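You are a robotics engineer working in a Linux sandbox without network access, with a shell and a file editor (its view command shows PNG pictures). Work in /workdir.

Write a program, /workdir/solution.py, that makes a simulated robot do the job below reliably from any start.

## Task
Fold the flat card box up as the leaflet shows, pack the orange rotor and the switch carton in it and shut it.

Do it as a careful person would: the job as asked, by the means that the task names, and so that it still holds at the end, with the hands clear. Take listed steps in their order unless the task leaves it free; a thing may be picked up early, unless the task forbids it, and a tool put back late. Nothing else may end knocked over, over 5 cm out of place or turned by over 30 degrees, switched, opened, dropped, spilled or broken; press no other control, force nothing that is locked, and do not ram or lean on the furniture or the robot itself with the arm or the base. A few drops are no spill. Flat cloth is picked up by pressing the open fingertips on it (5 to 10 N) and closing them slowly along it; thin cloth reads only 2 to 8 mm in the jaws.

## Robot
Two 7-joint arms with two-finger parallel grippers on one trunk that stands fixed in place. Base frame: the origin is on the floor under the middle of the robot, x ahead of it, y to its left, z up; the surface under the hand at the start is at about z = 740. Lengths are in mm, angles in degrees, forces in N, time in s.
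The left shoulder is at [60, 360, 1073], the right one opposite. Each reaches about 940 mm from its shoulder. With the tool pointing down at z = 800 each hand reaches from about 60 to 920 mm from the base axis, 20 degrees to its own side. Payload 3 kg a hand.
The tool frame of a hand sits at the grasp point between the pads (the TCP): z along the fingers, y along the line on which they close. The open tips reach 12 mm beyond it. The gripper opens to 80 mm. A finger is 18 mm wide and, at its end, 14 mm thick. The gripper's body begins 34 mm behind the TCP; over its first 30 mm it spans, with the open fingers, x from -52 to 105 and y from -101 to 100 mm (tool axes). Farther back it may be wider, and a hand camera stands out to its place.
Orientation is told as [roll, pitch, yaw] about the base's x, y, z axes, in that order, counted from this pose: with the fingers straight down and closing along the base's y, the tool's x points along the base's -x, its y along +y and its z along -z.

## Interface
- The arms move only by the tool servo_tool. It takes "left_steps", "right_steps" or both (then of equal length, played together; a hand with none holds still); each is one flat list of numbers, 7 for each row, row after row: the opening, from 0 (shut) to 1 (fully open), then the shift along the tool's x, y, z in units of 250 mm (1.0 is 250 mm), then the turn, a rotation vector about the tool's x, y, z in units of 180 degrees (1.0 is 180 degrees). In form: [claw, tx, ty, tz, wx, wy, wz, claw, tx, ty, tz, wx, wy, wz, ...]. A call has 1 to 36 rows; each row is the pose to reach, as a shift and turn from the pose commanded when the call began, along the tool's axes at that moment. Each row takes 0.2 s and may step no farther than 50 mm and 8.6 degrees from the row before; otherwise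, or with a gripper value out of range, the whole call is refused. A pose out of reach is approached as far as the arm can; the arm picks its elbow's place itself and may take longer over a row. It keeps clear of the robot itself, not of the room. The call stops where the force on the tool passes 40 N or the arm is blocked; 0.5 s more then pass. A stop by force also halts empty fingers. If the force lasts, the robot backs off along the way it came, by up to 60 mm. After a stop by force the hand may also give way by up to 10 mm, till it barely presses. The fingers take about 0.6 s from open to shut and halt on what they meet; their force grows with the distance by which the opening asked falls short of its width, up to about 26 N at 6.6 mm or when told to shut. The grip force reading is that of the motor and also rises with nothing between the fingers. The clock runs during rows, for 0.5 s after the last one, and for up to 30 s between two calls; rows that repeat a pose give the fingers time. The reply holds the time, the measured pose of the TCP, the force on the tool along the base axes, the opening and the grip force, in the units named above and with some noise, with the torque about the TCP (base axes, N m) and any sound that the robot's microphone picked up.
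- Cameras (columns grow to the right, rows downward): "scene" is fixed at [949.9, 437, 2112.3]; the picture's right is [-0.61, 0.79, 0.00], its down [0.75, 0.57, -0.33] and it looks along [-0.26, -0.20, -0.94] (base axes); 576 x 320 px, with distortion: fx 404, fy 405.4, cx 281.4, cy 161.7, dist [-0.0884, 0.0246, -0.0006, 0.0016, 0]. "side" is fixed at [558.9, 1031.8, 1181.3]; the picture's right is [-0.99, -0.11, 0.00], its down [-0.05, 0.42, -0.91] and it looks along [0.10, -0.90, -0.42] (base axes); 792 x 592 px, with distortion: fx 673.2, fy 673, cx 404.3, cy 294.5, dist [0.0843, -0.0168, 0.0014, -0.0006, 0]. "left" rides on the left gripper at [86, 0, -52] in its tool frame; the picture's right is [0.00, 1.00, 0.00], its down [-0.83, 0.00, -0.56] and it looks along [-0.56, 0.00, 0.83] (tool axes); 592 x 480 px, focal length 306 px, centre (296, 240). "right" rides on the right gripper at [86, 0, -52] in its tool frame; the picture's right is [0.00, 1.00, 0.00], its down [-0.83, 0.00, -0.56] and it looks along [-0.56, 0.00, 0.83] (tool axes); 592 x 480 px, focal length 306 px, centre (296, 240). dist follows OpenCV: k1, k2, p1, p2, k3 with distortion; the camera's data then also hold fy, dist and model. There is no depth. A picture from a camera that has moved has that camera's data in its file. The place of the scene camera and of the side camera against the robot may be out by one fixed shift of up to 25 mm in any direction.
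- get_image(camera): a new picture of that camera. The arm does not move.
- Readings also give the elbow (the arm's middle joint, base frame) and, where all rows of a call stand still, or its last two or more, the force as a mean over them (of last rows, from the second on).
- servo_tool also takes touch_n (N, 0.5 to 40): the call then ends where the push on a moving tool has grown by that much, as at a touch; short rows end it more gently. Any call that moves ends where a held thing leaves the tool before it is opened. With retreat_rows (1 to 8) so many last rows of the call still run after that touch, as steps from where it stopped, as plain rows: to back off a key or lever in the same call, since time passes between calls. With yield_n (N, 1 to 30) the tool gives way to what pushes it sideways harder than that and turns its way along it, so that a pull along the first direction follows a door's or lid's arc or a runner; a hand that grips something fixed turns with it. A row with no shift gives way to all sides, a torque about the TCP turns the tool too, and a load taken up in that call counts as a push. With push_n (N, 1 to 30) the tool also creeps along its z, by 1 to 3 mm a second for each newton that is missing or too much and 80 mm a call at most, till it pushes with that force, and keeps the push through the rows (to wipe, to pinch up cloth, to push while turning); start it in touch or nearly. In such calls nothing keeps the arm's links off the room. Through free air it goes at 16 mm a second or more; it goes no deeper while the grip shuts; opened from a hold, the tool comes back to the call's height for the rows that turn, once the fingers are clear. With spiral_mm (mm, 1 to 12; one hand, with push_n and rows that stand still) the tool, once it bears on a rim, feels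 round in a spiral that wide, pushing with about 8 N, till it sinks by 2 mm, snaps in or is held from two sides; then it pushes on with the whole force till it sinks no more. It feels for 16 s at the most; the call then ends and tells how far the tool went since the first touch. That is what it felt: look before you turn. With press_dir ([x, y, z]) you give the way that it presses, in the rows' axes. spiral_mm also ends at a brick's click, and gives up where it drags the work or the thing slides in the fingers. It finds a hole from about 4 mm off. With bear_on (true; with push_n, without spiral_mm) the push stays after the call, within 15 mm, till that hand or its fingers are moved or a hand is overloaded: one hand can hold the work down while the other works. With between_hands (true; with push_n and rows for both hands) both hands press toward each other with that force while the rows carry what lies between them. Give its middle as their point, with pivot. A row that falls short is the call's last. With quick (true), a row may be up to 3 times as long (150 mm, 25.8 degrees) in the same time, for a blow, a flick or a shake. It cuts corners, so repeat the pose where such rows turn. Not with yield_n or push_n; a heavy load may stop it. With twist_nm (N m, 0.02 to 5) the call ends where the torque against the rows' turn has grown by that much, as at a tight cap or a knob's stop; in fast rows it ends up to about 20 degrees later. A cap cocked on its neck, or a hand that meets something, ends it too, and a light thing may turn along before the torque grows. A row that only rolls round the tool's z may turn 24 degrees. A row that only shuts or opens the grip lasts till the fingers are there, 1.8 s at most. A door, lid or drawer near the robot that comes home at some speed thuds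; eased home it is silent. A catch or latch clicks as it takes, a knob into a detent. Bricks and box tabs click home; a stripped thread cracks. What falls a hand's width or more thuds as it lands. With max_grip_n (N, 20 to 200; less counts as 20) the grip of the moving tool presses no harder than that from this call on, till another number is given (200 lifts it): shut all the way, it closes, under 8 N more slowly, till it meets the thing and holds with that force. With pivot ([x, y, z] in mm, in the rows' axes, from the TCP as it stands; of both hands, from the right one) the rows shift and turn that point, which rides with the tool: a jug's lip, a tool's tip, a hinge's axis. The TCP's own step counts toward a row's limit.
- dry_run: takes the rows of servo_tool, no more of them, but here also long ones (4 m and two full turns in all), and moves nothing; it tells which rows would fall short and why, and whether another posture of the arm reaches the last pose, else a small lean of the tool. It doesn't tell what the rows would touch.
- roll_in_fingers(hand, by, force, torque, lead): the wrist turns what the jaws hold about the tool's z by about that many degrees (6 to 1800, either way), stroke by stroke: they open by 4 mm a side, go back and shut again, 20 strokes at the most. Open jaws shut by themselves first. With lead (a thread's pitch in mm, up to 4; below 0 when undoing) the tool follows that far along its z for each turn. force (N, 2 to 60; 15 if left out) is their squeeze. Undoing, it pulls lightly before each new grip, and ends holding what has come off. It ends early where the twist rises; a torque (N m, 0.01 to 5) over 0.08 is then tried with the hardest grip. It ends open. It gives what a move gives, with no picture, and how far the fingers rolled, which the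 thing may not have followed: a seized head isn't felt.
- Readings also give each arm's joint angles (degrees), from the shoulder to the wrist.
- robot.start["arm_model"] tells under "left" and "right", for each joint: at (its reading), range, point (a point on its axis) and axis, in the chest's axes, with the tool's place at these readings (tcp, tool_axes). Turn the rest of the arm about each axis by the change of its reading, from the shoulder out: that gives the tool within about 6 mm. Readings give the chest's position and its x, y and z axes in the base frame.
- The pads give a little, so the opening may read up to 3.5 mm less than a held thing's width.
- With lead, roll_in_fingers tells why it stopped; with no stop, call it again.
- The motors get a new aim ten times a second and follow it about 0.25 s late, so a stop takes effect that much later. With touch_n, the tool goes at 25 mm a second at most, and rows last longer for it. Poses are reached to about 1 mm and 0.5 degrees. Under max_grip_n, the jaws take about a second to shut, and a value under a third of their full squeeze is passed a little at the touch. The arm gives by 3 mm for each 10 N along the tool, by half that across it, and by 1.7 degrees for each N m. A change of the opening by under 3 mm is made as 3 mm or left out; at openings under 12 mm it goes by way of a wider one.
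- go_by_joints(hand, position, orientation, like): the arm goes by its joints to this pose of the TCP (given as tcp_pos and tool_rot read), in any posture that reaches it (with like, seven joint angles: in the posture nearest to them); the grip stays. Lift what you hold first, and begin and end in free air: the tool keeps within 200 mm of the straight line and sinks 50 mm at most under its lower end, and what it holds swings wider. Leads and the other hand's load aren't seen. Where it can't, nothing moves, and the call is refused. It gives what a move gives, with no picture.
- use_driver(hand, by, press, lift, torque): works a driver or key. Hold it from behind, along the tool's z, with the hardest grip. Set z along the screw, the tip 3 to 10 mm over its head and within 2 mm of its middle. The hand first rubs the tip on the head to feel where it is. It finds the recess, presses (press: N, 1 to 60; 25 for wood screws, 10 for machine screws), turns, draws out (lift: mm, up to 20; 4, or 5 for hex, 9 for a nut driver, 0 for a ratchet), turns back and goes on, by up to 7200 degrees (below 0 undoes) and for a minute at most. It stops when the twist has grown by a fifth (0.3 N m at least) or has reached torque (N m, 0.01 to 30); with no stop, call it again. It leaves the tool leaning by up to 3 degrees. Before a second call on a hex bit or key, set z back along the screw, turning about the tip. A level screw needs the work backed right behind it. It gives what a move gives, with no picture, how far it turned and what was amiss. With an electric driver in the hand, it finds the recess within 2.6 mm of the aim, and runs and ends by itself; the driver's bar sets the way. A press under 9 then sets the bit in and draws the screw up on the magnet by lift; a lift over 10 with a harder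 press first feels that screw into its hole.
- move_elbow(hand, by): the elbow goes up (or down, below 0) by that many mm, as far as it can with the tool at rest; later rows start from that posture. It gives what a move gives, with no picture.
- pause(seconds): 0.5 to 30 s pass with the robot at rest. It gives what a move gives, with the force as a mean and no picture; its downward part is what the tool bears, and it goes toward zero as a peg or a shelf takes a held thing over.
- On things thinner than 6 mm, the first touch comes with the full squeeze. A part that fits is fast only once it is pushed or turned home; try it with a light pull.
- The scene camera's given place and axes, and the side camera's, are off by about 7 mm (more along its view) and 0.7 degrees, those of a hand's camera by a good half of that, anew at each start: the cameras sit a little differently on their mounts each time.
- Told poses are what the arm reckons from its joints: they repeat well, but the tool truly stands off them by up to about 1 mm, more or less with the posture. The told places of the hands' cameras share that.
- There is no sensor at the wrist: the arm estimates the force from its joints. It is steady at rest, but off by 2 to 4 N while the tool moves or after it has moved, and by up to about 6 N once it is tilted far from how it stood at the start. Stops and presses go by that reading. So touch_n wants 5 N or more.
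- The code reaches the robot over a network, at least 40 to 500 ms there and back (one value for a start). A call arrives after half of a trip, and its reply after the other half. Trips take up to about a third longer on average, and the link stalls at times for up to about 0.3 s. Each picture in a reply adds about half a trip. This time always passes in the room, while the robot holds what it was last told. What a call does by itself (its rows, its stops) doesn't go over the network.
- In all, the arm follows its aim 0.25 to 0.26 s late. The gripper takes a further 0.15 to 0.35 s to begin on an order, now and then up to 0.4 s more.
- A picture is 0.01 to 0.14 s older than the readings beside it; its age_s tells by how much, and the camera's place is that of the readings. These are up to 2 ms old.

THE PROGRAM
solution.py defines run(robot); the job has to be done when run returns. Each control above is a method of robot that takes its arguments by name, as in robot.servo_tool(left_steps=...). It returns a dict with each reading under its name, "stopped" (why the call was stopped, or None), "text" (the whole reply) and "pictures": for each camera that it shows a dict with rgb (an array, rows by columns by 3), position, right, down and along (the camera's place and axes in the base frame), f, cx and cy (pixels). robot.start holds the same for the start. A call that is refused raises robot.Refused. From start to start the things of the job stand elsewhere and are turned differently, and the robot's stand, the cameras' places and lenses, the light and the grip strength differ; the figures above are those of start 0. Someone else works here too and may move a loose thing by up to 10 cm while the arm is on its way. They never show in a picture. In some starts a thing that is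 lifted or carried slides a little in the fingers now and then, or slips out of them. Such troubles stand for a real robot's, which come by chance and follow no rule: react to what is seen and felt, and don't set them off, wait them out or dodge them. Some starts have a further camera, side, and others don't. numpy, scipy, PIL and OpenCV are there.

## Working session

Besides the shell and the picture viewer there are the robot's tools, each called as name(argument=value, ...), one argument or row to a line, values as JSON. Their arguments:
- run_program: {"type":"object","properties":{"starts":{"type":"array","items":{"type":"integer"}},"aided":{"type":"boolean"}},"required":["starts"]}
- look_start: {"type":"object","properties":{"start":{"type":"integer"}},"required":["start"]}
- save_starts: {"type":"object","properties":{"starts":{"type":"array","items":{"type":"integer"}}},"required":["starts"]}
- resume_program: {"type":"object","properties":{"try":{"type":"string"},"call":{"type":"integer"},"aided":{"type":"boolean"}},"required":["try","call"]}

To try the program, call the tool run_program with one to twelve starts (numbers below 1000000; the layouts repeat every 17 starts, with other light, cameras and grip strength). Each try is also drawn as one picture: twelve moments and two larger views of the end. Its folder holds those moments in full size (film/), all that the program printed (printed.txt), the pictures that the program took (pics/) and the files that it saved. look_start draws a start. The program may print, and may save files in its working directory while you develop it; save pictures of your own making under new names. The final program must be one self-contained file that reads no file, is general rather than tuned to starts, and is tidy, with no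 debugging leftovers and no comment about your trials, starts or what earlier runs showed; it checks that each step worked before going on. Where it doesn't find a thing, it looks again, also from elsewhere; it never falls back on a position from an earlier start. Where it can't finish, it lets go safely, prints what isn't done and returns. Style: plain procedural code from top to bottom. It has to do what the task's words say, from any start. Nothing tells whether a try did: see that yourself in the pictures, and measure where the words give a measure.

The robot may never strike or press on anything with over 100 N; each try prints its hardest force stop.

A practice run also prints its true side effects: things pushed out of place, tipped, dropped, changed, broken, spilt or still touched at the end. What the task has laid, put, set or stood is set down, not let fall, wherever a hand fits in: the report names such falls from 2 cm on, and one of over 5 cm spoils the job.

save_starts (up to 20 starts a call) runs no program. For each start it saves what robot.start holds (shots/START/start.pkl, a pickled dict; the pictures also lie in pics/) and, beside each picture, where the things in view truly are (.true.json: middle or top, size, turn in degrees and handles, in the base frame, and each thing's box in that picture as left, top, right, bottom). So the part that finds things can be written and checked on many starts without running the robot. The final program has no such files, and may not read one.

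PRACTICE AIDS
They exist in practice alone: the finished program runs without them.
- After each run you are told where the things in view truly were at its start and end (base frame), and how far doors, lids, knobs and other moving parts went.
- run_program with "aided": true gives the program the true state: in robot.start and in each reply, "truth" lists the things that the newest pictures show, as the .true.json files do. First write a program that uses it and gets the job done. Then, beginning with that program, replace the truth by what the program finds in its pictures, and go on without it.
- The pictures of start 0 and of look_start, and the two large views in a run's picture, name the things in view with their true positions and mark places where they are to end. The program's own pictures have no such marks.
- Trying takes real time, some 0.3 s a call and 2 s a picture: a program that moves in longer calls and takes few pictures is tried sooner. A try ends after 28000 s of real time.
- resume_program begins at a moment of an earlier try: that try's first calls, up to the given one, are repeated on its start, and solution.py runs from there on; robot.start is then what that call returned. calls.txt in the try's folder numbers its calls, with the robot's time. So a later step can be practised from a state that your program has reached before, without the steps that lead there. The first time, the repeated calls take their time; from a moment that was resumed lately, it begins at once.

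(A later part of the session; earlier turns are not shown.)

run_program(
  starts=[62,63,64,65,66,67,68,69,70,72],
)

```text
start 62: the program ran to its end; ended at 730 s after 414 calls; force stops 0; side effects: none; picture: runs/092_start62/film.png
truly, at the start (base frame, mm): flat card box middle [568.0, 65.0, 741.0], turned -2.0 degrees; orange rotor middle [636.0, -211.0, 749.0], turned -89.0 degrees; flat card box inside top [568.0, 67.0, 743.0], turned -2.0 degrees; switch carton middle [497.0, -232.0, 749.0], turned -21.0 degrees; flat card box back wall middle [572.0, 178.0, 741.0], turned to -0.0 degrees (shut 90.0, open 0.0); flat card box left back ear middle [454.0, 182.0, 741.0], turned to 0.0 degrees (shut 90.0, open 0.0); flat card box left side middle [449.0, 70.0, 741.0], turned to 0.0 degrees (shut 90.0, open 0.0); flat card box lid middle [576.0, 286.0, 741.0], turned to 0.0 degrees (shut 90.0, open 0.0); flat card box right back ear middle [690.0, 173.0, 741.0], turned to 0.0 degrees (shut 90.0, open 0.0); flat card box left lid wing middle [469.0, 294.0, 741.0], turned to 0.0 degrees (shut 90.0, open 0.0); flat card box right side middle [686.0, 60.0, 741.0], turned to 0.0 degrees (shut 90.0, open 0.0); flat card box front wall middle [563.0, -48.0, 741.0], turned to -0.0 degrees (shut 90.0, open 0.0); flat card box left front ear middle [445.0, -43.0, 741.0], turned to -0.0 degrees (shut 90.0, open 0.0); flat card box right lid wing middle [684.0, 285.0, 741.0], turned to 0.0 degrees (shut 90.0, open 0.0); flat card box inner wall middle [561.0, -108.0, 741.0], turned to -0.0 degrees (shut 90.0, open 0.0); flat card box wall top middle [562.0, -78.0, 741.0], turned to -0.0 degrees (shut 90.0, open 0.0)
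truly, at the end (base frame, mm): flat card box middle [463.0, 165.0, 741.0], turned -1.0 degrees; orange rotor middle [497.0, 193.0, 752.0], turned -46.0 degrees; flat card box inside top [463.0, 167.0, 743.0], turned -1.0 degrees; switch carton middle [421.0, 145.0, 752.0], turned 89.0 degrees; flat card box wall top middle [462.0, 81.0, 795.0], turned to 88.3 degrees (shut 90.0, open 0.0); flat card box lid flap middle [462.0, 90.0, 773.0], turned to 87.5 degrees (shut 90.0, open 0.0); flat card box front wall middle [462.0, 78.0, 768.0], turned to 89.5 degrees (shut 90.0, open 0.0); flat card box inner wall middle [462.0, 85.0, 769.0], turned to 90.9 degrees (shut 90.0, open 0.0); flat card box right front ear middle [524.0, 81.0, 768.0], turned to 89.6 degrees (shut 90.0, open 0.0); flat card box left front ear middle [399.0, 82.0, 768.0], turned to 89.6 degrees (shut 90.0, open 0.0); flat card box lid middle [463.0, 172.0, 795.0], turned to 92.2 degrees (shut 90.0, open 0.0); flat card box right lid wing middle [550.0, 168.0, 774.0], turned to 88.6 degrees (shut 90.0, open 0.0); flat card box left lid wing middle [375.0, 169.0, 774.0], turned to 88.4 degrees (shut 90.0, open 0.0); flat card box right side middle [555.0, 164.0, 768.0], turned to 89.3 degrees (shut 90.0, open 0.0); flat card box left side middle [371.0, 166.0, 768.0], turned to 89.3 degrees (shut 90.0, open 0.0); flat card box back wall middle [463.0, 253.0, 768.0], turned to 87.6 degrees (shut 90.0, open 0.0)
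truly, parts that move: flat card box back wall turns from 90 (shut) to 0 (open) degrees: -0 at the start, -0.1 to 90.5 on the way, 87.6 at the end; flat card box left back ear turns from 90 (shut) to 0 (open) degrees: 0 at the start, -2 to 169.3 on the way, 89.5 at the end; flat card box left side turns from 90 (shut) to 0 (open) degrees: 0 at the start, 0 to 136 on the way, 89.3 at the end; flat card box lid turns from 90 (shut) to 0 (open) degrees: 0 at the start, -0.7 to 92.2 on the way, 92.2 at the end; flat card box right back ear turns from 90 (shut) to 0 (open) degrees: 0 at the start, -1.2 to 169.3 on the way, 89.5 at the end; flat card box left lid wing turns from 90 (shut) to 0 (open) degrees: 0 at the start, 0 to 166.3 on the way, 88.4 at the end; flat card box right side turns from 90 (shut) to 0 (open) degrees: 0 at the start, 0 to 135.2 on the way, 89.3 at the end; flat card box front wall turns from 90 (shut) to 0 (open) degrees: -0 at the start, -0 to 90.5 on the way, 89.5 at the end
The box is folded, packed and shut.

start 63: the program ran to its end; ended at 855 s after 481 calls; force stops 0; side effects: none; picture: runs/092_start63/film.png
truly, at the start (base frame, mm): flat card box middle [652.0, 215.0, 741.0], turned 29.0 degrees; orange rotor middle [752.0, -101.0, 749.0], turned 27.0 degrees; flat card box inside top [652.0, 217.0, 743.0], turned 29.0 degrees; switch carton middle [580.0, -40.0, 749.0], turned -43.0 degrees; flat card box left front ear middle [605.0, 60.0, 741.0], turned to -0.0 degrees (shut 90.0, open 0.0); flat card box left lid wing middle [448.0, 359.0, 741.0], turned to 0.0 degrees (shut 90.0, open 0.0); flat card box left back ear middle [494.0, 256.0, 741.0], turned to 0.0 degrees (shut 90.0, open 0.0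); flat card box lid middle [544.0, 408.0, 741.0], turned to -0.0 degrees (shut 90.0, open 0.0); flat card box inner wall middle [737.0, 65.0, 741.0], turned to -0.0 degrees (shut 90.0, open 0.0); flat card box back wall middle [597.0, 314.0, 741.0], turned to -0.0 degrees (shut 90.0, open 0.0); flat card box wall top middle [722.0, 91.0, 741.0], turned to -0.0 degrees (shut 90.0, open 0.0); flat card box left side middle [549.0, 158.0, 741.0], turned to 0.0 degrees (shut 90.0, open 0.0); flat card box front wall middle [708.0, 117.0, 741.0], turned to -0.0 degrees (shut 90.0, open 0.0); flat card box lid flap middle [493.0, 499.0, 741.0], turned to 0.0 degrees (shut 90.0, open 0.0); flat card box right lid wing middle [636.0, 464.0, 741.0], turned to 0.0 degrees (shut 90.0, open 0.0); flat card box right back ear middle [700.0, 371.0, 741.0], turned to 0.0 degrees (shut 90.0, open 0.0)
truly, at the end (base frame, mm): flat card box middle [547.0, 132.0, 741.0], turned -1.0 degrees; orange rotor middle [581.0, 157.0, 752.0], turned 134.0 degrees; flat card box inside top [547.0, 134.0, 743.0], turned -1.0 degrees; switch carton middle [506.0, 109.0, 752.0], turned 89.0 degrees; flat card box wall top middle [545.0, 48.0, 795.0], turned to 88.1 degrees (shut 90.0, open 0.0); flat card box lid flap middle [545.0, 57.0, 775.0], turned to 88.1 degrees (shut 90.0, open 0.0); flat card box front wall middle [545.0, 45.0, 768.0], turned to 89.5 degrees (shut 90.0, open 0.0); flat card box inner wall middle [545.0, 52.0, 769.0], turned to 91.1 degrees (shut 90.0, open 0.0); flat card box left front ear middle [483.0, 49.0, 768.0], turned to 89.6 degrees (shut 90.0, open 0.0); flat card box right front ear middle [608.0, 47.0, 768.0], turned to 89.6 degrees (shut 90.0, open 0.0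); flat card box lid middle [547.0, 139.0, 796.0], turned to 91.5 degrees (shut 90.0, open 0.0); flat card box left lid wing middle [459.0, 137.0, 775.0], turned to 88.4 degrees (shut 90.0, open 0.0); flat card box right lid wing middle [634.0, 134.0, 775.0], turned to 89.5 degrees (shut 90.0, open 0.0); flat card box left side middle [455.0, 133.0, 768.0], turned to 89.2 degrees (shut 90.0, open 0.0); flat card box right side middle [638.0, 130.0, 768.0], turned to 89.2 degrees (shut 90.0, open 0.0); flat card box back wall middle [548.0, 220.0, 768.0], turned to 87.5 degrees (shut 90.0, open 0.0)
truly, parts that move: flat card box left front ear turns from 90 (shut) to 0 (open) degrees: -0 at the start, -1 to 164.1 on the way, 89.6 at the end; flat card box left lid wing turns from 90 (shut) to 0 (open) degrees: 0 at the start, 0 to 166.2 on the way, 88.4 at the end; flat card box left back ear turns from 90 (shut) to 0 (open) degrees: 0 at the start, -1.1 to 169.2 on the way, 89.5 at the end; flat card box lid turns from 90 (shut) to 0 (open) degrees: -0 at the start, -0.9 to 91.5 on the way, 91.5 at the end; flat card box inner wall turns from 90 (shut) to 0 (open) degrees: -0 at the start, -0 to 108.5 on the way, 91.1 at the end; flat card box back wall turns from 90 (shut) to 0 (open) degrees: -0 at the start, -0.2 to 90.5 on the way, 87.5 at the end; flat card box wall top turns from 90 (shut) to 0 (open) degrees: -0 at the start, -0.2 to 98.8 on the way, 88.1 at the end; flat card box left side turns from 90 (shut) to 0 (open) degrees: 0 at the start, -0.1 to 135.1 on the way, 89.2 at the end
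packing the rotor: the rotor is not in the fingers
The box is folded, packed and shut.

start 64: the program ran to its end; ended at 911 s after 421 calls; force stops 0; side effects: none; picture: runs/092_start64/film.png
truly, at the start (base frame, mm): flat card box middle [587.0, 126.0, 741.0], turned 17.0 degrees; orange rotor middle [758.0, -135.0, 749.0], turned 65.0 degrees; flat card box inside top [587.0, 128.0, 743.0], turned 17.0 degrees; switch carton middle [556.0, -208.0, 749.0], turned 16.0 degrees; flat card box left back ear middle [442.0, 200.0, 741.0], turned to 0.0 degrees (shut 90.0, open 0.0); flat card box left side middle [474.0, 92.0, 741.0], turned to 0.0 degrees (shut 90.0, open 0.0); flat card box back wall middle [554.0, 235.0, 741.0], turned to -0.0 degrees (shut 90.0, open 0.0); flat card box left lid wing middle [419.0, 310.0, 741.0], turned to 0.0 degrees (shut 90.0, open 0.0); flat card box lid middle [523.0, 338.0, 741.0], turned to 0.0 degrees (shut 90.0, open 0.0); flat card box left front ear middle [507.0, -16.0, 741.0], turned to -0.0 degrees (shut 90.0, open 0.0); flat card box front wall middle [620.0, 18.0, 741.0], turned to -0.0 degrees (shut 90.0, open 0.0); flat card box right back ear middle [668.0, 268.0, 741.0], turned to 0.0 degrees (shut 90.0, open 0.0); flat card box right side middle [700.0, 161.0, 741.0], turned to 0.0 degrees (shut 90.0, open 0.0); flat card box inner wall middle [638.0, -39.0, 741.0], turned to -0.0 degrees (shut 90.0, open 0.0); flat card box wall top middle [629.0, -11.0, 741.0], turned to -0.0 degrees (shut 90.0, open 0.0); flat card box right lid wing middle [625.0, 373.0, 741.0], turned to 0.0 degrees (shut 90.0, open 0.0)
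truly, at the end (base frame, mm): flat card box middle [491.0, 160.0, 741.0], turned 2.0 degrees; orange rotor middle [524.0, 189.0, 752.0], turned 138.0 degrees; flat card box inside top [491.0, 162.0, 743.0], turned 2.0 degrees; switch carton middle [450.0, 139.0, 752.0], turned 92.0 degrees; flat card box wall top middle [494.0, 76.0, 795.0], turned to 89.2 degrees (shut 90.0, open 0.0); flat card box lid flap middle [493.0, 85.0, 772.0], turned to 87.1 degrees (shut 90.0, open 0.0); flat card box front wall middle [494.0, 73.0, 768.0], turned to 89.5 degrees (shut 90.0, open 0.0); flat card box inner wall middle [494.0, 80.0, 769.0], turned to 90.1 degrees (shut 90.0, open 0.0); flat card box left front ear middle [431.0, 74.0, 768.0], turned to 89.6 degrees (shut 90.0, open 0.0); flat card box right front ear middle [556.0, 79.0, 768.0], turned to 89.6 degrees (shut 90.0, open 0.0); flat card box lid middle [490.0, 167.0, 794.0], turned to 92.6 degrees (shut 90.0, open 0.0); flat card box left lid wing middle [404.0, 160.0, 773.0], turned to 90.5 degrees (shut 90.0, open 0.0); flat card box right lid wing middle [577.0, 167.0, 773.0], turned to 91.1 degrees (shut 90.0, open 0.0); flat card box left side middle [399.0, 156.0, 768.0], turned to 89.3 degrees (shut 90.0, open 0.0); flat card box right side middle [582.0, 163.0, 768.0], turned to 89.3 degrees (shut 90.0, open 0.0); flat card box back wall middle [488.0, 247.0, 768.0], turned to 87.6 degrees (shut 90.0, open 0.0)
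truly, parts that move: flat card box left back ear turns from 90 (shut) to 0 (open) degrees: 0 at the start, -3 to 169.6 on the way, 89.5 at the end; flat card box left side turns from 90 (shut) to 0 (open) degrees: 0 at the start, -0.5 to 136.7 on the way, 89.3 at the end; flat card box back wall turns from 90 (shut) to 0 (open) degrees: -0 at the start, -0.2 to 90.5 on the way, 87.6 at the end; flat card box left lid wing turns from 90 (shut) to 0 (open) degrees: 0 at the start, -0.4 to 167.6 on the way, 90.5 at the end; flat card box lid turns from 90 (shut) to 0 (open) degrees: 0 at the start, -0.7 to 92.6 on the way, 92.6 at the end; flat card box left front ear turns from 90 (shut) to 0 (open) degrees: -0 at the start, -2.9 to 161.8 on the way, 89.6 at the end; flat card box front wall turns from 90 (shut) to 0 (open) degrees: -0 at the start, -0 to 90.5 on the way, 89.5 at the end; flat card box right back ear turns from 90 (shut) to 0 (open) degrees: 0 at the start, -1.2 to 168.2 on the way, 89.5 at the end
The box is folded, packed and shut.

start 65: the program ran to its end; ended at 727 s after 400 calls; force stops 0; side effects: none; picture: runs/092_start65/film.png
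truly, at the start (base frame, mm): flat card box middle [569.0, 141.0, 741.0], turned 15.0 degrees; orange rotor middle [770.0, -194.0, 749.0], turned -74.0 degrees; flat card box inside top [569.0, 143.0, 743.0], turned 15.0 degrees; switch carton middle [427.0, -231.0, 749.0], turned -97.0 degrees; flat card box back wall middle [541.0, 251.0, 741.0], turned to -0.0 degrees (shut 90.0, open 0.0); flat card box right back ear middle [655.0, 280.0, 741.0], turned to 0.0 degrees (shut 90.0, open 0.0); flat card box right side middle [684.0, 171.0, 741.0], turned to 0.0 degrees (shut 90.0, open 0.0); flat card box lid middle [513.0, 355.0, 741.0], turned to 0.0 degrees (shut 90.0, open 0.0); flat card box left back ear middle [427.0, 220.0, 741.0], turned to 0.0 degrees (shut 90.0, open 0.0); flat card box right lid wing middle [616.0, 386.0, 741.0], turned to 0.0 degrees (shut 90.0, open 0.0); leaflet middle [859.0, 189.0, 873.0], turned -95.0 degrees; flat card box left side middle [455.0, 111.0, 741.0], turned to 0.0 degrees (shut 90.0, open 0.0); flat card box front wall middle [598.0, 32.0, 741.0], turned to -0.0 degrees (shut 90.0, open 0.0); flat card box right front ear middle [712.0, 63.0, 741.0], turned to -0.0 degrees (shut 90.0, open 0.0); flat card box wall top middle [606.0, 3.0, 741.0], turned to -0.0 degrees (shut 90.0, open 0.0); flat card box left lid wing middle [408.0, 331.0, 741.0], turned to 0.0 degrees (shut 90.0, open 0.0)
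truly, at the end (base frame, mm): flat card box middle [471.0, 177.0, 741.0], turned 2.0 degrees; orange rotor middle [506.0, 205.0, 752.0], turned 47.0 degrees; flat card box inside top [471.0, 179.0, 743.0], turned 2.0 degrees; switch carton middle [432.0, 155.0, 752.0], turned -88.0 degrees; flat card box wall top middle [474.0, 94.0, 795.0], turned to 88.9 degrees (shut 90.0, open 0.0); flat card box lid flap middle [474.0, 102.0, 775.0], turned to 87.9 degrees (shut 90.0, open 0.0); flat card box front wall middle [474.0, 90.0, 768.0], turned to 89.5 degrees (shut 90.0, open 0.0); flat card box inner wall middle [474.0, 97.0, 769.0], turned to 90.3 degrees (shut 90.0, open 0.0); flat card box right front ear middle [536.0, 96.0, 768.0], turned to 89.6 degrees (shut 90.0, open 0.0); flat card box left front ear middle [411.0, 92.0, 768.0], turned to 89.6 degrees (shut 90.0, open 0.0); flat card box lid middle [471.0, 184.0, 796.0], turned to 91.7 degrees (shut 90.0, open 0.0); flat card box right lid wing middle [558.0, 183.0, 775.0], turned to 90.7 degrees (shut 90.0, open 0.0); flat card box left lid wing middle [384.0, 178.0, 775.0], turned to 89.5 degrees (shut 90.0, open 0.0); flat card box right side middle [563.0, 180.0, 768.0], turned to 89.2 degrees (shut 90.0, open 0.0); flat card box left side middle [379.0, 174.0, 768.0], turned to 89.2 degrees (shut 90.0, open 0.0); flat card box back wall middle [468.0, 265.0, 768.0], turned to 87.6 degrees (shut 90.0, open 0.0)
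truly, parts that move: flat card box back wall turns from 90 (shut) to 0 (open) degrees: -0 at the start, -0.2 to 90.5 on the way, 87.6 at the end; flat card box right back ear turns from 90 (shut) to 0 (open) degrees: 0 at the start, -1.1 to 170.1 on the way, 89.5 at the end; flat card box right side turns from 90 (shut) to 0 (open) degrees: 0 at the start, 0 to 135.2 on the way, 89.2 at the end; flat card box lid turns from 90 (shut) to 0 (open) degrees: 0 at the start, -0.6 to 91.7 on the way, 91.7 at the end; flat card box left back ear turns from 90 (shut) to 0 (open) degrees: 0 at the start, -2.2 to 169.1 on the way, 89.5 at the end; flat card box right lid wing turns from 90 (shut) to 0 (open) degrees: 0 at the start, 0 to 170.7 on the way, 90.7 at the end; flat card box left side turns from 90 (shut) to 0 (open) degrees: 0 at the start, 0 to 136.1 on the way, 89.2 at the end; flat card box front wall turns from 90 (shut) to 0 (open) degrees: -0 at the start, -0 to 90.5 on the way, 89.5 at the end
The box is folded, packed and shut.

start 66: the program ran to its end; ended at 739 s after 422 calls; force stops 0; side effects: none; picture: runs/092_start66/film.png
truly, at the start (base frame, mm): flat card box middle [539.0, 113.0, 741.0], turned 15.0 degrees; orange rotor middle [677.0, -138.0, 749.0], turned 134.0 degrees; flat card box inside top [538.0, 114.0, 743.0], turned 15.0 degrees; switch carton middle [479.0, -195.0, 749.0], turned 67.0 degrees; flat card box right side middle [653.0, 143.0, 741.0], turned to 0.0 degrees (shut 90.0, open 0.0); flat card box right back ear middle [624.0, 252.0, 741.0], turned to 0.0 degrees (shut 90.0, open 0.0); flat card box right front ear middle [681.0, 34.0, 741.0], turned to -0.0 degrees (shut 90.0, open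 0.0); flat card box back wall middle [510.0, 222.0, 741.0], turned to -0.0 degrees (shut 90.0, open 0.0); leaflet middle [913.0, 249.0, 873.0], turned -100.0 degrees; flat card box front wall middle [568.0, 3.0, 741.0], turned to -0.0 degrees (shut 90.0, open 0.0); flat card box right lid wing middle [585.0, 357.0, 741.0], turned to 0.0 degrees (shut 90.0, open 0.0); flat card box wall top middle [575.0, -26.0, 741.0], turned to -0.0 degrees (shut 90.0, open 0.0); flat card box lid middle [482.0, 327.0, 741.0], turned to -0.0 degrees (shut 90.0, open 0.0); flat card box inner wall middle [583.0, -54.0, 741.0], turned to -0.0 degrees (shut 90.0, open 0.0); flat card box left side middle [424.0, 82.0, 741.0], turned to 0.0 degrees (shut 90.0, open 0.0); flat card box left back ear middle [396.0, 191.0, 741.0], turned to 0.0 degrees (shut 90.0, open 0.0)
truly, at the end (base frame, mm): flat card box middle [487.0, 158.0, 741.0], turned 1.0 degrees; orange rotor middle [521.0, 185.0, 752.0], turned -133.0 degrees; flat card box inside top [487.0, 160.0, 743.0], turned 1.0 degrees; switch carton middle [446.0, 136.0, 752.0], turned 91.0 degrees; flat card box wall top middle [489.0, 74.0, 795.0], turned to 89.2 degrees (shut 90.0, open 0.0); flat card box lid flap middle [489.0, 83.0, 774.0], turned to 87.9 degrees (shut 90.0, open 0.0); flat card box front wall middle [489.0, 71.0, 768.0], turned to 89.5 degrees (shut 90.0, open 0.0); flat card box inner wall middle [489.0, 78.0, 768.0], turned to 90.0 degrees (shut 90.0, open 0.0); flat card box left front ear middle [427.0, 73.0, 768.0], turned to 89.6 degrees (shut 90.0, open 0.0); flat card box right front ear middle [552.0, 76.0, 768.0], turned to 89.6 degrees (shut 90.0, open 0.0); flat card box lid middle [487.0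, 165.0, 795.0], turned to 91.8 degrees (shut 90.0, open 0.0); flat card box left lid wing middle [400.0, 159.0, 775.0], turned to 88.6 degrees (shut 90.0, open 0.0); flat card box right lid wing middle [574.0, 164.0, 775.0], turned to 89.5 degrees (shut 90.0, open 0.0); flat card box left side middle [395.0, 156.0, 768.0], turned to 89.2 degrees (shut 90.0, open 0.0); flat card box right side middle [579.0, 160.0, 768.0], turned to 89.2 degrees (shut 90.0, open 0.0); flat card box back wall middle [485.0, 246.0, 768.0], turned to 87.6 degrees (shut 90.0, open 0.0)
truly, parts that move: flat card box right side turns from 90 (shut) to 0 (open) degrees: 0 at the start, 0 to 134.7 on the way, 89.2 at the end; flat card box right back ear turns from 90 (shut) to 0 (open) degrees: 0 at the start, -0.6 to 168.1 on the way, 89.4 at the end; flat card box right front ear turns from 90 (shut) to 0 (open) degrees: -0 at the start, -0.6 to 160.9 on the way, 89.6 at the end; flat card box back wall turns from 90 (shut) to 0 (open) degrees: -0 at the start, -0.1 to 90.5 on the way, 87.6 at the end; flat card box front wall turns from 90 (shut) to 0 (open) degrees: -0 at the start, -0 to 90.5 on the way, 89.5 at the end; flat card box right lid wing turns from 90 (shut) to 0 (open) degrees: 0 at the start, 0 to 168.8 on the way, 89.5 at the end; flat card box wall top turns from 90 (shut) to 0 (open) degrees: -0 at the start, -0.2 to 97.7 on the way, 89.2 at the end; flat card box lid turns from 90 (shut) to 0 (open) degrees: -0 at the start, -0.8 to 91.8 on the way, 91.8 at the end
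The box is folded, packed and shut.

start 67: the program ran to its end; ended at 814 s after 464 calls; force stops 0; side effects: none; picture: runs/092_start67/film.png
truly, at the start (base frame, mm): flat card box middle [535.0, 155.0, 741.0], turned 7.0 degrees; orange rotor middle [711.0, -176.0, 749.0], turned 26.0 degrees; flat card box inside top [535.0, 156.0, 743.0], turned 7.0 degrees; switch carton middle [505.0, -109.0, 749.0], turned -24.0 degrees; flat card box back wall middle [521.0, 267.0, 741.0], turned to -0.0 degrees (shut 90.0, open 0.0); flat card box right back ear middle [638.0, 281.0, 741.0], turned to 0.0 degrees (shut 90.0, open 0.0); flat card box lid middle [508.0, 374.0, 741.0], turned to 0.0 degrees (shut 90.0, open 0.0); flat card box left back ear middle [404.0, 252.0, 741.0], turned to 0.0 degrees (shut 90.0, open 0.0); flat card box right side middle [652.0, 169.0, 741.0], turned to 0.0 degrees (shut 90.0, open 0.0); flat card box right lid wing middle [614.0, 391.0, 741.0], turned to 0.0 degrees (shut 90.0, open 0.0); flat card box left side middle [418.0, 140.0, 741.0], turned to 0.0 degrees (shut 90.0, open 0.0); flat card box left lid wing middle [400.0, 364.0, 741.0], turned to 0.0 degrees (shut 90.0, open 0.0); flat card box front wall middle [549.0, 42.0, 741.0], turned to -0.0 degrees (shut 90.0, open 0.0); flat card box lid flap middle [495.0, 477.0, 741.0], turned to 0.0 degrees (shut 90.0, open 0.0); flat card box right front ear middle [666.0, 58.0, 741.0], turned to -0.0 degrees (shut 90.0, open 0.0); flat card box wall top middle [553.0, 13.0, 741.0], turned to -0.0 degrees (shut 90.0, open 0.0)
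truly, at the end (base frame, mm): flat card box middle [493.0, 163.0, 741.0], turned 0.0 degrees; orange rotor middle [528.0, 192.0, 752.0], turned 135.0 degrees; flat card box inside top [493.0, 165.0, 743.0], turned 0.0 degrees; switch carton middle [452.0, 144.0, 752.0], turned 90.0 degrees; flat card box wall top middle [494.0, 80.0, 795.0], turned to 89.5 degrees (shut 90.0, open 0.0); flat card box lid flap middle [494.0, 88.0, 772.0], turned to 87.4 degrees (shut 90.0, open 0.0); flat card box front wall middle [494.0, 76.0, 768.0], turned to 89.5 degrees (shut 90.0, open 0.0); flat card box inner wall middle [494.0, 84.0, 768.0], turned to 89.7 degrees (shut 90.0, open 0.0); flat card box right front ear middle [556.0, 80.0, 768.0], turned to 89.6 degrees (shut 90.0, open 0.0); flat card box left front ear middle [431.0, 79.0, 768.0], turned to 89.6 degrees (shut 90.0, open 0.0); flat card box lid middle [493.0, 170.0, 794.0], turned to 92.3 degrees (shut 90.0, open 0.0); flat card box right lid wing middle [581.0, 168.0, 774.0], turned to 89.1 degrees (shut 90.0, open 0.0); flat card box left lid wing middle [406.0, 166.0, 774.0], turned to 88.5 degrees (shut 90.0, open 0.0); flat card box right side middle [585.0, 164.0, 768.0], turned to 89.3 degrees (shut 90.0, open 0.0); flat card box left side middle [401.0, 163.0, 768.0], turned to 89.3 degrees (shut 90.0, open 0.0); flat card box back wall middle [493.0, 251.0, 768.0], turned to 87.7 degrees (shut 90.0, open 0.0)
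truly, parts that move: flat card box back wall turns from 90 (shut) to 0 (open) degrees: -0 at the start, -0.1 to 90.5 on the way, 87.7 at the end; flat card box right back ear turns from 90 (shut) to 0 (open) degrees: 0 at the start, -0.3 to 167.9 on the way, 89.5 at the end; flat card box lid turns from 90 (shut) to 0 (open) degrees: 0 at the start, -0.6 to 92.3 on the way, 92.3 at the end; flat card box left back ear turns from 90 (shut) to 0 (open) degrees: 0 at the start, -2 to 168.1 on the way, 89.5 at the end; flat card box right side turns from 90 (shut) to 0 (open) degrees: 0 at the start, 0 to 134.5 on the way, 89.3 at the end; flat card box right lid wing turns from 90 (shut) to 0 (open) degrees: 0 at the start, 0 to 167.9 on the way, 89.1 at the end; flat card box left side turns from 90 (shut) to 0 (open) degrees: 0 at the start, -0.8 to 136 on the way, 89.3 at the end; flat card box left lid wing turns from 90 (shut) to 0 (open) degrees: 0 at the start, -0.7 to 166.6 on the way, 88.5 at the end
The box is folded, packed and shut.

start 68: the program ran to its end; ended at 786 s after 473 calls; force stops 1, the hardest at 40 N; side effects: none; picture: runs/092_start68/film.png
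truly, at the start (base frame, mm): flat card box middle [639.0, 216.0, 741.0], turned 23.0 degrees; orange rotor middle [727.0, -183.0, 749.0], turned 5.0 degrees; flat card box inside top [638.0, 217.0, 743.0], turned 23.0 degrees; switch carton middle [779.0, -59.0, 749.0], turned 52.0 degrees; flat card box lid middle [553.0, 420.0, 741.0], turned to -0.0 degrees (shut 90.0, open 0.0); flat card box back wall middle [595.0, 320.0, 741.0], turned to -0.0 degrees (shut 90.0, open 0.0); flat card box left lid wing middle [453.0, 381.0, 741.0], turned to 0.0 degrees (shut 90.0, open 0.0); flat card box left back ear middle [487.0, 274.0, 741.0], turned to 0.0 degrees (shut 90.0, open 0.0); flat card box right lid wing middle [651.0, 465.0, 741.0], turned to 0.0 degrees (shut 90.0, open 0.0); flat card box right back ear middle [704.0, 365.0, 741.0], turned to 0.0 degrees (shut 90.0, open 0.0); flat card box lid flap middle [513.0, 515.0, 741.0], turned to 0.0 degrees (shut 90.0, open 0.0); flat card box left side middle [530.0, 170.0, 741.0], turned to 0.0 degrees (shut 90.0, open 0.0); flat card box right side middle [748.0, 262.0, 741.0], turned to -0.0 degrees (shut 90.0, open 0.0); flat card box left front ear middle [574.0, 66.0, 741.0], turned to -0.0 degrees (shut 90.0, open 0.0); flat card box front wall middle [683.0, 111.0, 741.0], turned to -0.0 degrees (shut 90.0, open 0.0); flat card box right front ear middle [792.0, 158.0, 741.0], turned to -0.0 degrees (shut 90.0, open 0.0)
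truly, at the end (base frame, mm): flat card box middle [597.0, 89.0, 741.0], turned 0.0 degrees; orange rotor middle [631.0, 115.0, 752.0], turned 135.0 degrees; flat card box inside top [597.0, 90.0, 743.0], turned 0.0 degrees; switch carton middle [556.0, 68.0, 752.0], turned 91.0 degrees; flat card box wall top middle [597.0, 5.0, 795.0], turned to 88.7 degrees (shut 90.0, open 0.0); flat card box lid flap middle [597.0, 14.0, 773.0], turned to 87.6 degrees (shut 90.0, open 0.0); flat card box front wall middle [597.0, 2.0, 768.0], turned to 89.5 degrees (shut 90.0, open 0.0); flat card box inner wall middle [597.0, 9.0, 769.0], turned to 90.5 degrees (shut 90.0, open 0.0); flat card box left front ear middle [534.0, 5.0, 768.0], turned to 89.6 degrees (shut 90.0, open 0.0); flat card box right front ear middle [659.0, 5.0, 768.0], turned to 89.6 degrees (shut 90.0, open 0.0); flat card box lid middle [597.0, 96.0, 795.0], turned to 92.1 degrees (shut 90.0, open 0.0); flat card box left lid wing middle [509.0, 92.0, 774.0], turned to 88.0 degrees (shut 90.0, open 0.0); flat card box right lid wing middle [685.0, 92.0, 774.0], turned to 88.5 degrees (shut 90.0, open 0.0); flat card box left side middle [505.0, 89.0, 768.0], turned to 89.2 degrees (shut 90.0, open 0.0); flat card box right side middle [689.0, 89.0, 768.0], turned to 89.2 degrees (shut 90.0, open 0.0); flat card box back wall middle [597.0, 176.0, 768.0], turned to 87.6 degrees (shut 90.0, open 0.0)
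truly, parts that move: flat card box lid turns from 90 (shut) to 0 (open) degrees: -0 at the start, -0.7 to 92.1 on the way, 92.1 at the end; flat card box back wall turns from 90 (shut) to 0 (open) degrees: -0 at the start, -0.2 to 90.5 on the way, 87.6 at the end; flat card box left lid wing turns from 90 (shut) to 0 (open) degrees: 0 at the start, -0.3 to 165.3 on the way, 88 at the end; flat card box left back ear turns from 90 (shut) to 0 (open) degrees: 0 at the start, -2.7 to 169.8 on the way, 89.4 at the end; flat card box right lid wing turns from 90 (shut) to 0 (open) degrees: 0 at the start, 0 to 167.3 on the way, 88.5 at the end; flat card box right back ear turns from 90 (shut) to 0 (open) degrees: 0 at the start, -0.2 to 168.4 on the way, 89.4 at the end; flat card box lid flap turns from 90 (shut) to 0 (open) degrees: 0 at the start, 0 to 115.4 on the way, 87.6 at the end; flat card box left side turns from 90 (shut) to 0 (open) degrees: 0 at the start, -0.1 to 136.5 on the way, 89.2 at the end
The box is folded, packed and shut.

start 69: the program ran to its end; ended at 830 s after 403 calls; force stops 0; side effects: none; picture: runs/092_start69/film.png
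truly, at the start (base frame, mm): flat card box middle [599.0, 75.0, 741.0], turned 0.0 degrees; orange rotor middle [602.0, -228.0, 749.0], turned -91.0 degrees; flat card box inside top [599.0, 77.0, 743.0], turned 0.0 degrees; switch carton middle [424.0, -190.0, 749.0], turned -151.0 degrees; flat card box right back ear middle [718.0, 187.0, 741.0], turned to 0.0 degrees (shut 90.0, open 0.0); flat card box back wall middle [600.0, 189.0, 741.0], turned to -0.0 degrees (shut 90.0, open 0.0); leaflet middle [882.0, 253.0, 873.0], turned -81.0 degrees; flat card box right lid wing middle [708.0, 300.0, 741.0], turned to 0.0 degrees (shut 90.0, open 0.0); flat card box lid middle [600.0, 297.0, 741.0], turned to 0.0 degrees (shut 90.0, open 0.0); flat card box right side middle [717.0, 75.0, 741.0], turned to 0.0 degrees (shut 90.0, open 0.0); flat card box left back ear middle [482.0, 189.0, 741.0], turned to 0.0 degrees (shut 90.0, open 0.0); flat card box left lid wing middle [493.0, 301.0, 741.0], turned to 0.0 degrees (shut 90.0, open 0.0); flat card box lid flap middle [601.0, 400.0, 741.0], turned to 0.0 degrees (shut 90.0, open 0.0); flat card box inner wall middle [598.0, -97.0, 741.0], turned to -0.0 degrees (shut 90.0, open 0.0); flat card box left side middle [481.0, 76.0, 741.0], turned to 0.0 degrees (shut 90.0, open 0.0); flat card box wall top middle [599.0, -68.0, 741.0], turned to -0.0 degrees (shut 90.0, open 0.0)
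truly, at the end (base frame, mm): flat card box middle [474.0, 178.0, 741.0], turned -1.0 degrees; orange rotor middle [509.0, 204.0, 752.0], turned -49.0 degrees; flat card box inside top [474.0, 180.0, 743.0], turned -1.0 degrees; switch carton middle [434.0, 159.0, 752.0], turned -90.0 degrees; flat card box wall top middle [473.0, 94.0, 795.0], turned to 89.4 degrees (shut 90.0, open 0.0); flat card box lid flap middle [473.0, 103.0, 772.0], turned to 87.1 degrees (shut 90.0, open 0.0); flat card box front wall middle [473.0, 91.0, 768.0], turned to 89.5 degrees (shut 90.0, open 0.0); flat card box inner wall middle [473.0, 98.0, 768.0], turned to 89.8 degrees (shut 90.0, open 0.0); flat card box right front ear middle [536.0, 94.0, 768.0], turned to 89.6 degrees (shut 90.0, open 0.0); flat card box left front ear middle [411.0, 95.0, 768.0], turned to 89.6 degrees (shut 90.0, open 0.0); flat card box lid middle [474.0, 185.0, 794.0], turned to 92.6 degrees (shut 90.0, open 0.0); flat card box right lid wing middle [560.0, 181.0, 773.0], turned to 91.6 degrees (shut 90.0, open 0.0); flat card box left lid wing middle [387.0, 183.0, 773.0], turned to 90.6 degrees (shut 90.0, open 0.0); flat card box right side middle [566.0, 177.0, 768.0], turned to 89.3 degrees (shut 90.0, open 0.0); flat card box left side middle [382.0, 179.0, 768.0], turned to 89.3 degrees (shut 90.0, open 0.0); flat card box back wall middle [475.0, 266.0, 768.0], turned to 87.6 degrees (shut 90.0, open 0.0)
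truly, parts that move: flat card box right back ear turns from 90 (shut) to 0 (open) degrees: 0 at the start, -0.8 to 168.2 on the way, 89.5 at the end; flat card box back wall turns from 90 (shut) to 0 (open) degrees: -0 at the start, -0.1 to 90.5 on the way, 87.6 at the end; flat card box right lid wing turns from 90 (shut) to 0 (open) degrees: 0 at the start, 0 to 170.7 on the way, 91.6 at the end; flat card box lid turns from 90 (shut) to 0 (open) degrees: 0 at the start, -0.7 to 92.6 on the way, 92.6 at the end; flat card box right side turns from 90 (shut) to 0 (open) degrees: 0 at the start, 0 to 134.9 on the way, 89.3 at the end; flat card box left back ear turns from 90 (shut) to 0 (open) degrees: 0 at the start, -2 to 168.3 on the way, 89.5 at the end; flat card box left lid wing turns from 90 (shut) to 0 (open) degrees: 0 at the start, 0 to 168.7 on the way, 90.6 at the end; flat card box lid flap turns from 90 (shut) to 0 (open) degrees: 0 at the start, 0 to 114.9 on the way, 87.1 at the end
The box is folded, packed and shut.

start 70: the program ran to its end; ended at 809 s after 478 calls; force stops 1, the hardest at 43 N; side effects: none; picture: runs/092_start70/film.png
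truly, at the start (base frame, mm): flat card box middle [634.0, 163.0, 741.0], turned -19.0 degrees; orange rotor middle [766.0, -55.0, 749.0], turned -87.0 degrees; flat card box inside top [635.0, 164.0, 743.0], turned -19.0 degrees; switch carton middle [793.0, -183.0, 749.0], turned 155.0 degrees; flat card box left back ear middle [561.0, 308.0, 741.0], turned to 0.0 degrees (shut 90.0, open 0.0); flat card box back wall middle [672.0, 269.0, 741.0], turned to -0.0 degrees (shut 90.0, open 0.0); flat card box left side middle [523.0, 202.0, 741.0], turned to 0.0 degrees (shut 90.0, open 0.0); flat card box left lid wing middle [608.0, 410.0, 741.0], turned to 0.0 degrees (shut 90.0, open 0.0); flat card box lid middle [708.0, 371.0, 741.0], turned to 0.0 degrees (shut 90.0, open 0.0); flat card box right back ear middle [783.0, 229.0, 741.0], turned to 0.0 degrees (shut 90.0, open 0.0); flat card box left front ear middle [486.0, 96.0, 741.0], turned to -0.0 degrees (shut 90.0, open 0.0); flat card box front wall middle [597.0, 56.0, 741.0], turned to -0.0 degrees (shut 90.0, open 0.0); flat card box right side middle [746.0, 123.0, 741.0], turned to 0.0 degrees (shut 90.0, open 0.0); flat card box right lid wing middle [811.0, 339.0, 741.0], turned to 0.0 degrees (shut 90.0, open 0.0); flat card box lid flap middle [743.0, 469.0, 741.0], turned to 0.0 degrees (shut 90.0, open 0.0); flat card box wall top middle [587.0, 28.0, 741.0], turned to -0.0 degrees (shut 90.0, open 0.0)
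truly, at the end (base frame, mm): flat card box middle [546.0, 145.0, 741.0], turned -1.0 degrees; orange rotor middle [579.0, 174.0, 752.0], turned 44.0 degrees; flat card box inside top [546.0, 146.0, 743.0], turned -1.0 degrees; switch carton middle [504.0, 125.0, 752.0], turned -90.0 degrees; flat card box wall top middle [545.0, 61.0, 795.0], turned to 87.0 degrees (shut 90.0, open 0.0); flat card box lid flap middle [545.0, 70.0, 773.0], turned to 87.8 degrees (shut 90.0, open 0.0); flat card box front wall middle [545.0, 58.0, 768.0], turned to 89.5 degrees (shut 90.0, open 0.0); flat card box inner wall middle [545.0, 65.0, 769.0], turned to 92.2 degrees (shut 90.0, open 0.0); flat card box left front ear middle [482.0, 62.0, 768.0], turned to 89.6 degrees (shut 90.0, open 0.0); flat card box right front ear middle [607.0, 61.0, 768.0], turned to 89.6 degrees (shut 90.0, open 0.0); flat card box lid middle [546.0, 152.0, 795.0], turned to 91.9 degrees (shut 90.0, open 0.0); flat card box left lid wing middle [458.0, 149.0, 774.0], turned to 87.9 degrees (shut 90.0, open 0.0); flat card box right lid wing middle [633.0, 147.0, 774.0], turned to 89.8 degrees (shut 90.0, open 0.0); flat card box left side middle [454.0, 146.0, 768.0], turned to 89.2 degrees (shut 90.0, open 0.0); flat card box right side middle [637.0, 144.0, 768.0], turned to 89.2 degrees (shut 90.0, open 0.0); flat card box back wall middle [546.0, 232.0, 768.0], turned to 87.7 degrees (shut 90.0, open 0.0)
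truly, parts that move: flat card box left back ear turns from 90 (shut) to 0 (open) degrees: 0 at the start, -2 to 168.4 on the way, 89.6 at the end; flat card box back wall turns from 90 (shut) to 0 (open) degrees: -0 at the start, -0.3 to 90.5 on the way, 87.7 at the end; flat card box left side turns from 90 (shut) to 0 (open) degrees: 0 at the start, -1.4 to 136 on the way, 89.2 at the end; flat card box left lid wing turns from 90 (shut) to 0 (open) degrees: 0 at the start, 0 to 165.1 on the way, 87.9 at the end; flat card box lid turns from 90 (shut) to 0 (open) degrees: 0 at the start, -0.8 to 91.9 on the way, 91.9 at the end; flat card box right back ear turns from 90 (shut) to 0 (open) degrees: 0 at the start, -0.4 to 168.1 on the way, 89.5 at the end; flat card box left front ear turns from 90 (shut) to 0 (open) degrees: -0 at the start, -2 to 162.8 on the way, 89.6 at the end; flat card box front wall turns from 90 (shut) to 0 (open) degrees: -0 at the start, -0 to 90.5 on the way, 89.5 at the end
folding and locking the front wall: stopped in row 3 (right hand): the force on the tool passed its limit at 43 N
packing the rotor: the rotor is not in the fingers
The box is folded, packed and shut.

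start 72: the program ran to its end; ended at 865 s after 445 calls; force stops 1, the hardest at 44 N; side effects: none; picture: runs/092_start72/film.png
truly, at the start (base frame, mm): flat card box middle [605.0, 74.0, 741.0], turned -17.0 degrees; orange rotor middle [829.0, -150.0, 749.0], turned 31.0 degrees; flat card box inside top [606.0, 76.0, 743.0], turned -17.0 degrees; switch carton middle [595.0, -194.0, 749.0], turned -22.0 degrees; flat card box inner wall middle [555.0, -91.0, 741.0], turned to -0.0 degrees (shut 90.0, open 0.0); flat card box back wall middle [638.0, 183.0, 741.0], turned to -0.0 degrees (shut 90.0, open 0.0); flat card box wall top middle [564.0, -63.0, 741.0], turned to -0.0 degrees (shut 90.0, open 0.0); flat card box right front ear middle [685.0, -68.0, 741.0], turned to -0.0 degrees (shut 90.0, open 0.0); flat card box lid middle [669.0, 286.0, 741.0], turned to 0.0 degrees (shut 90.0, open 0.0); flat card box right back ear middle [751.0, 148.0, 741.0], turned to 0.0 degrees (shut 90.0, open 0.0); flat card box front wall middle [572.0, -34.0, 741.0], turned to -0.0 degrees (shut 90.0, open 0.0); flat card box right lid wing middle [773.0, 258.0, 741.0], turned to 0.0 degrees (shut 90.0, open 0.0); flat card box left back ear middle [525.0, 216.0, 741.0], turned to 0.0 degrees (shut 90.0, open 0.0); flat card box left lid wing middle [567.0, 320.0, 741.0], turned to 0.0 degrees (shut 90.0, open 0.0); flat card box right side middle [718.0, 40.0, 741.0], turned to 0.0 degrees (shut 90.0, open 0.0); flat card box lid flap middle [699.0, 385.0, 741.0], turned to 0.0 degrees (shut 90.0, open 0.0)
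truly, at the end (base frame, mm): flat card box middle [494.0, 167.0, 741.0], turned -1.0 degrees; orange rotor middle [529.0, 194.0, 752.0], turned 134.0 degrees; flat card box inside top [494.0, 168.0, 743.0], turned -1.0 degrees; switch carton middle [453.0, 146.0, 752.0], turned 89.0 degrees; flat card box wall top middle [493.0, 83.0, 795.0], turned to 89.2 degrees (shut 90.0, open 0.0); flat card box lid flap middle [493.0, 91.0, 773.0], turned to 87.5 degrees (shut 90.0, open 0.0); flat card box front wall middle [493.0, 80.0, 768.0], turned to 89.5 degrees (shut 90.0, open 0.0); flat card box inner wall middle [493.0, 87.0, 768.0], turned to 90.1 degrees (shut 90.0, open 0.0); flat card box left front ear middle [431.0, 84.0, 768.0], turned to 89.6 degrees (shut 90.0, open 0.0); flat card box right front ear middle [556.0, 83.0, 768.0], turned to 89.6 degrees (shut 90.0, open 0.0); flat card box lid middle [494.0, 174.0, 795.0], turned to 92.2 degrees (shut 90.0, open 0.0); flat card box left lid wing middle [406.0, 171.0, 774.0], turned to 88.8 degrees (shut 90.0, open 0.0); flat card box right lid wing middle [581.0, 170.0, 774.0], turned to 90.6 degrees (shut 90.0, open 0.0); flat card box left side middle [402.0, 168.0, 768.0], turned to 89.3 degrees (shut 90.0, open 0.0); flat card box right side middle [586.0, 166.0, 768.0], turned to 89.3 degrees (shut 90.0, open 0.0); flat card box back wall middle [495.0, 254.0, 768.0], turned to 87.6 degrees (shut 90.0, open 0.0)
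truly, parts that move: flat card box inner wall turns from 90 (shut) to 0 (open) degrees: -0 at the start, -0 to 108.4 on the way, 90.1 at the end; flat card box back wall turns from 90 (shut) to 0 (open) degrees: -0 at the start, -0.2 to 90.5 on the way, 87.6 at the end; flat card box wall top turns from 90 (shut) to 0 (open) degrees: -0 at the start, -0.2 to 97.8 on the way, 89.2 at the end; flat card box right front ear turns from 90 (shut) to 0 (open) degrees: -0 at the start, -0.4 to 160.3 on the way, 89.6 at the end; flat card box lid turns from 90 (shut) to 0 (open) degrees: 0 at the start, -0.7 to 92.2 on the way, 92.2 at the end; flat card box right back ear turns from 90 (shut) to 0 (open) degrees: 0 at the start, -0.5 to 169 on the way, 89.4 at the end; flat card box front wall turns from 90 (shut) to 0 (open) degrees: -0 at the start, -0 to 90.5 on the way, 89.5 at the end; flat card box right lid wing turns from 90 (shut) to 0 (open) degrees: 0 at the start, 0 to 169.5 on the way, 90.6 at the end
The box is folded, packed and shut.
```

```bash
cd /workdir && dev/S
```

```text
# 092_start62 box 566 66 -2.4 rotor 635 -209 45 carton 496 -231 159 edge 352
shuttlid #414 box 461 165 -0.5 bw=89 lid=90 flap=68 
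# 092_start63 box 658 216 30.0 rotor 757 -102 72 carton 586 -46 137 edge 456
TROUBLE packing the rotor the rotor is not in the fingers
packirotor #430 box 547 134 -1.1 
packirotor #447 box 547 135 -1.0 
shuttlid #481 box 548 131 -0.3 bw=89 lid=89 flap=126 
# 092_start64 box 582 128 16.8 rotor 755 -135 111 carton 552 -210 15 edge 396
shuttlid #421 box 490 160 1.9 bw=90 lid=90 flap=69 
# 092_start65 box 572 136 14.4 rotor 778 -198 150 carton 428 -234 82 edge 356
TOUCH
shuttlid #400 box 470 175 1.6 bw=89 lid=89 flap=125 
# 092_start66 box 540 116 14.4 rotor 678 -129 0 carton 482 -194 67 edge 382
liftinearside #65 box 489 155 1.5 
liftinearside #85 box 492 157 2.3 Ns=29 
shuttlid #422 box 486 157 1.3 bw=91 lid=88 flap=70 
# 092_start67 box 536 150 7.2 rotor 706 -173 161 carton 504 -105 154 edge 392
JOLT stopped in row 5 (right hand): the held thing left the tool; the commanded pose 
foldinearwing #308 box 492 166 1.4 Nw=7 
foldinearwing #340 box 494 166 0.8 Nw=87 
TOUCH
shuttlid #464 box 492 163 0.4 bw=89 lid=90 flap=123 
# 092_start68 box 638 220 23.4 rotor 727 -183 141 carton 781 -58 51 edge 504
JOLT stopped in row 11 (left hand): the force on the tool passed its limit at 40 N (t
turniupfrontstrip #202 box 598 150 2.3 
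turniupfrontstrip #223 box 598 151 2.2 wt=19 
shuttlid #473 box 597 89 0.4 bw=91 lid=88 flap=69 
# 092_start69 box 602 78 0.0 rotor 609 -225 45 carton 431 -189 28 edge 356
shuttlid #403 box 475 178 -0.4 bw=89 lid=91 flap=123 
# 092_start70 box 634 160 -19.2 rotor 759 -57 135 carton 802 -183 154 edge 452
TROUBLE folding and locking the front wall stopped in row 3 (right hand): the force on the tool passed its limit at 43 N
TROUBLE packing the rotor the rotor is not in the fingers
packirotor #424 box 545 148 -0.5 
packirotor #443 box 545 148 -0.5 
shuttlid #478 box 545 144 -0.5 bw=89 lid=90 flap=68 
# 092_start72 box 612 74 -16.8 rotor 832 -149 77 carton 593 -195 157 edge 400
JOLT stopped in row 9 (left hand): the force on the tool passed its limit at 44 N (th
turniupfrontstrip #185 box 496 167 1.4 wt=-7 iw=12 
turniupfrontstrip #205 box 496 168 1.3 wt=19 iw=-1 
shuttlid #445 box 493 168 -0.8 bw=92 lid=88 flap=66 
```

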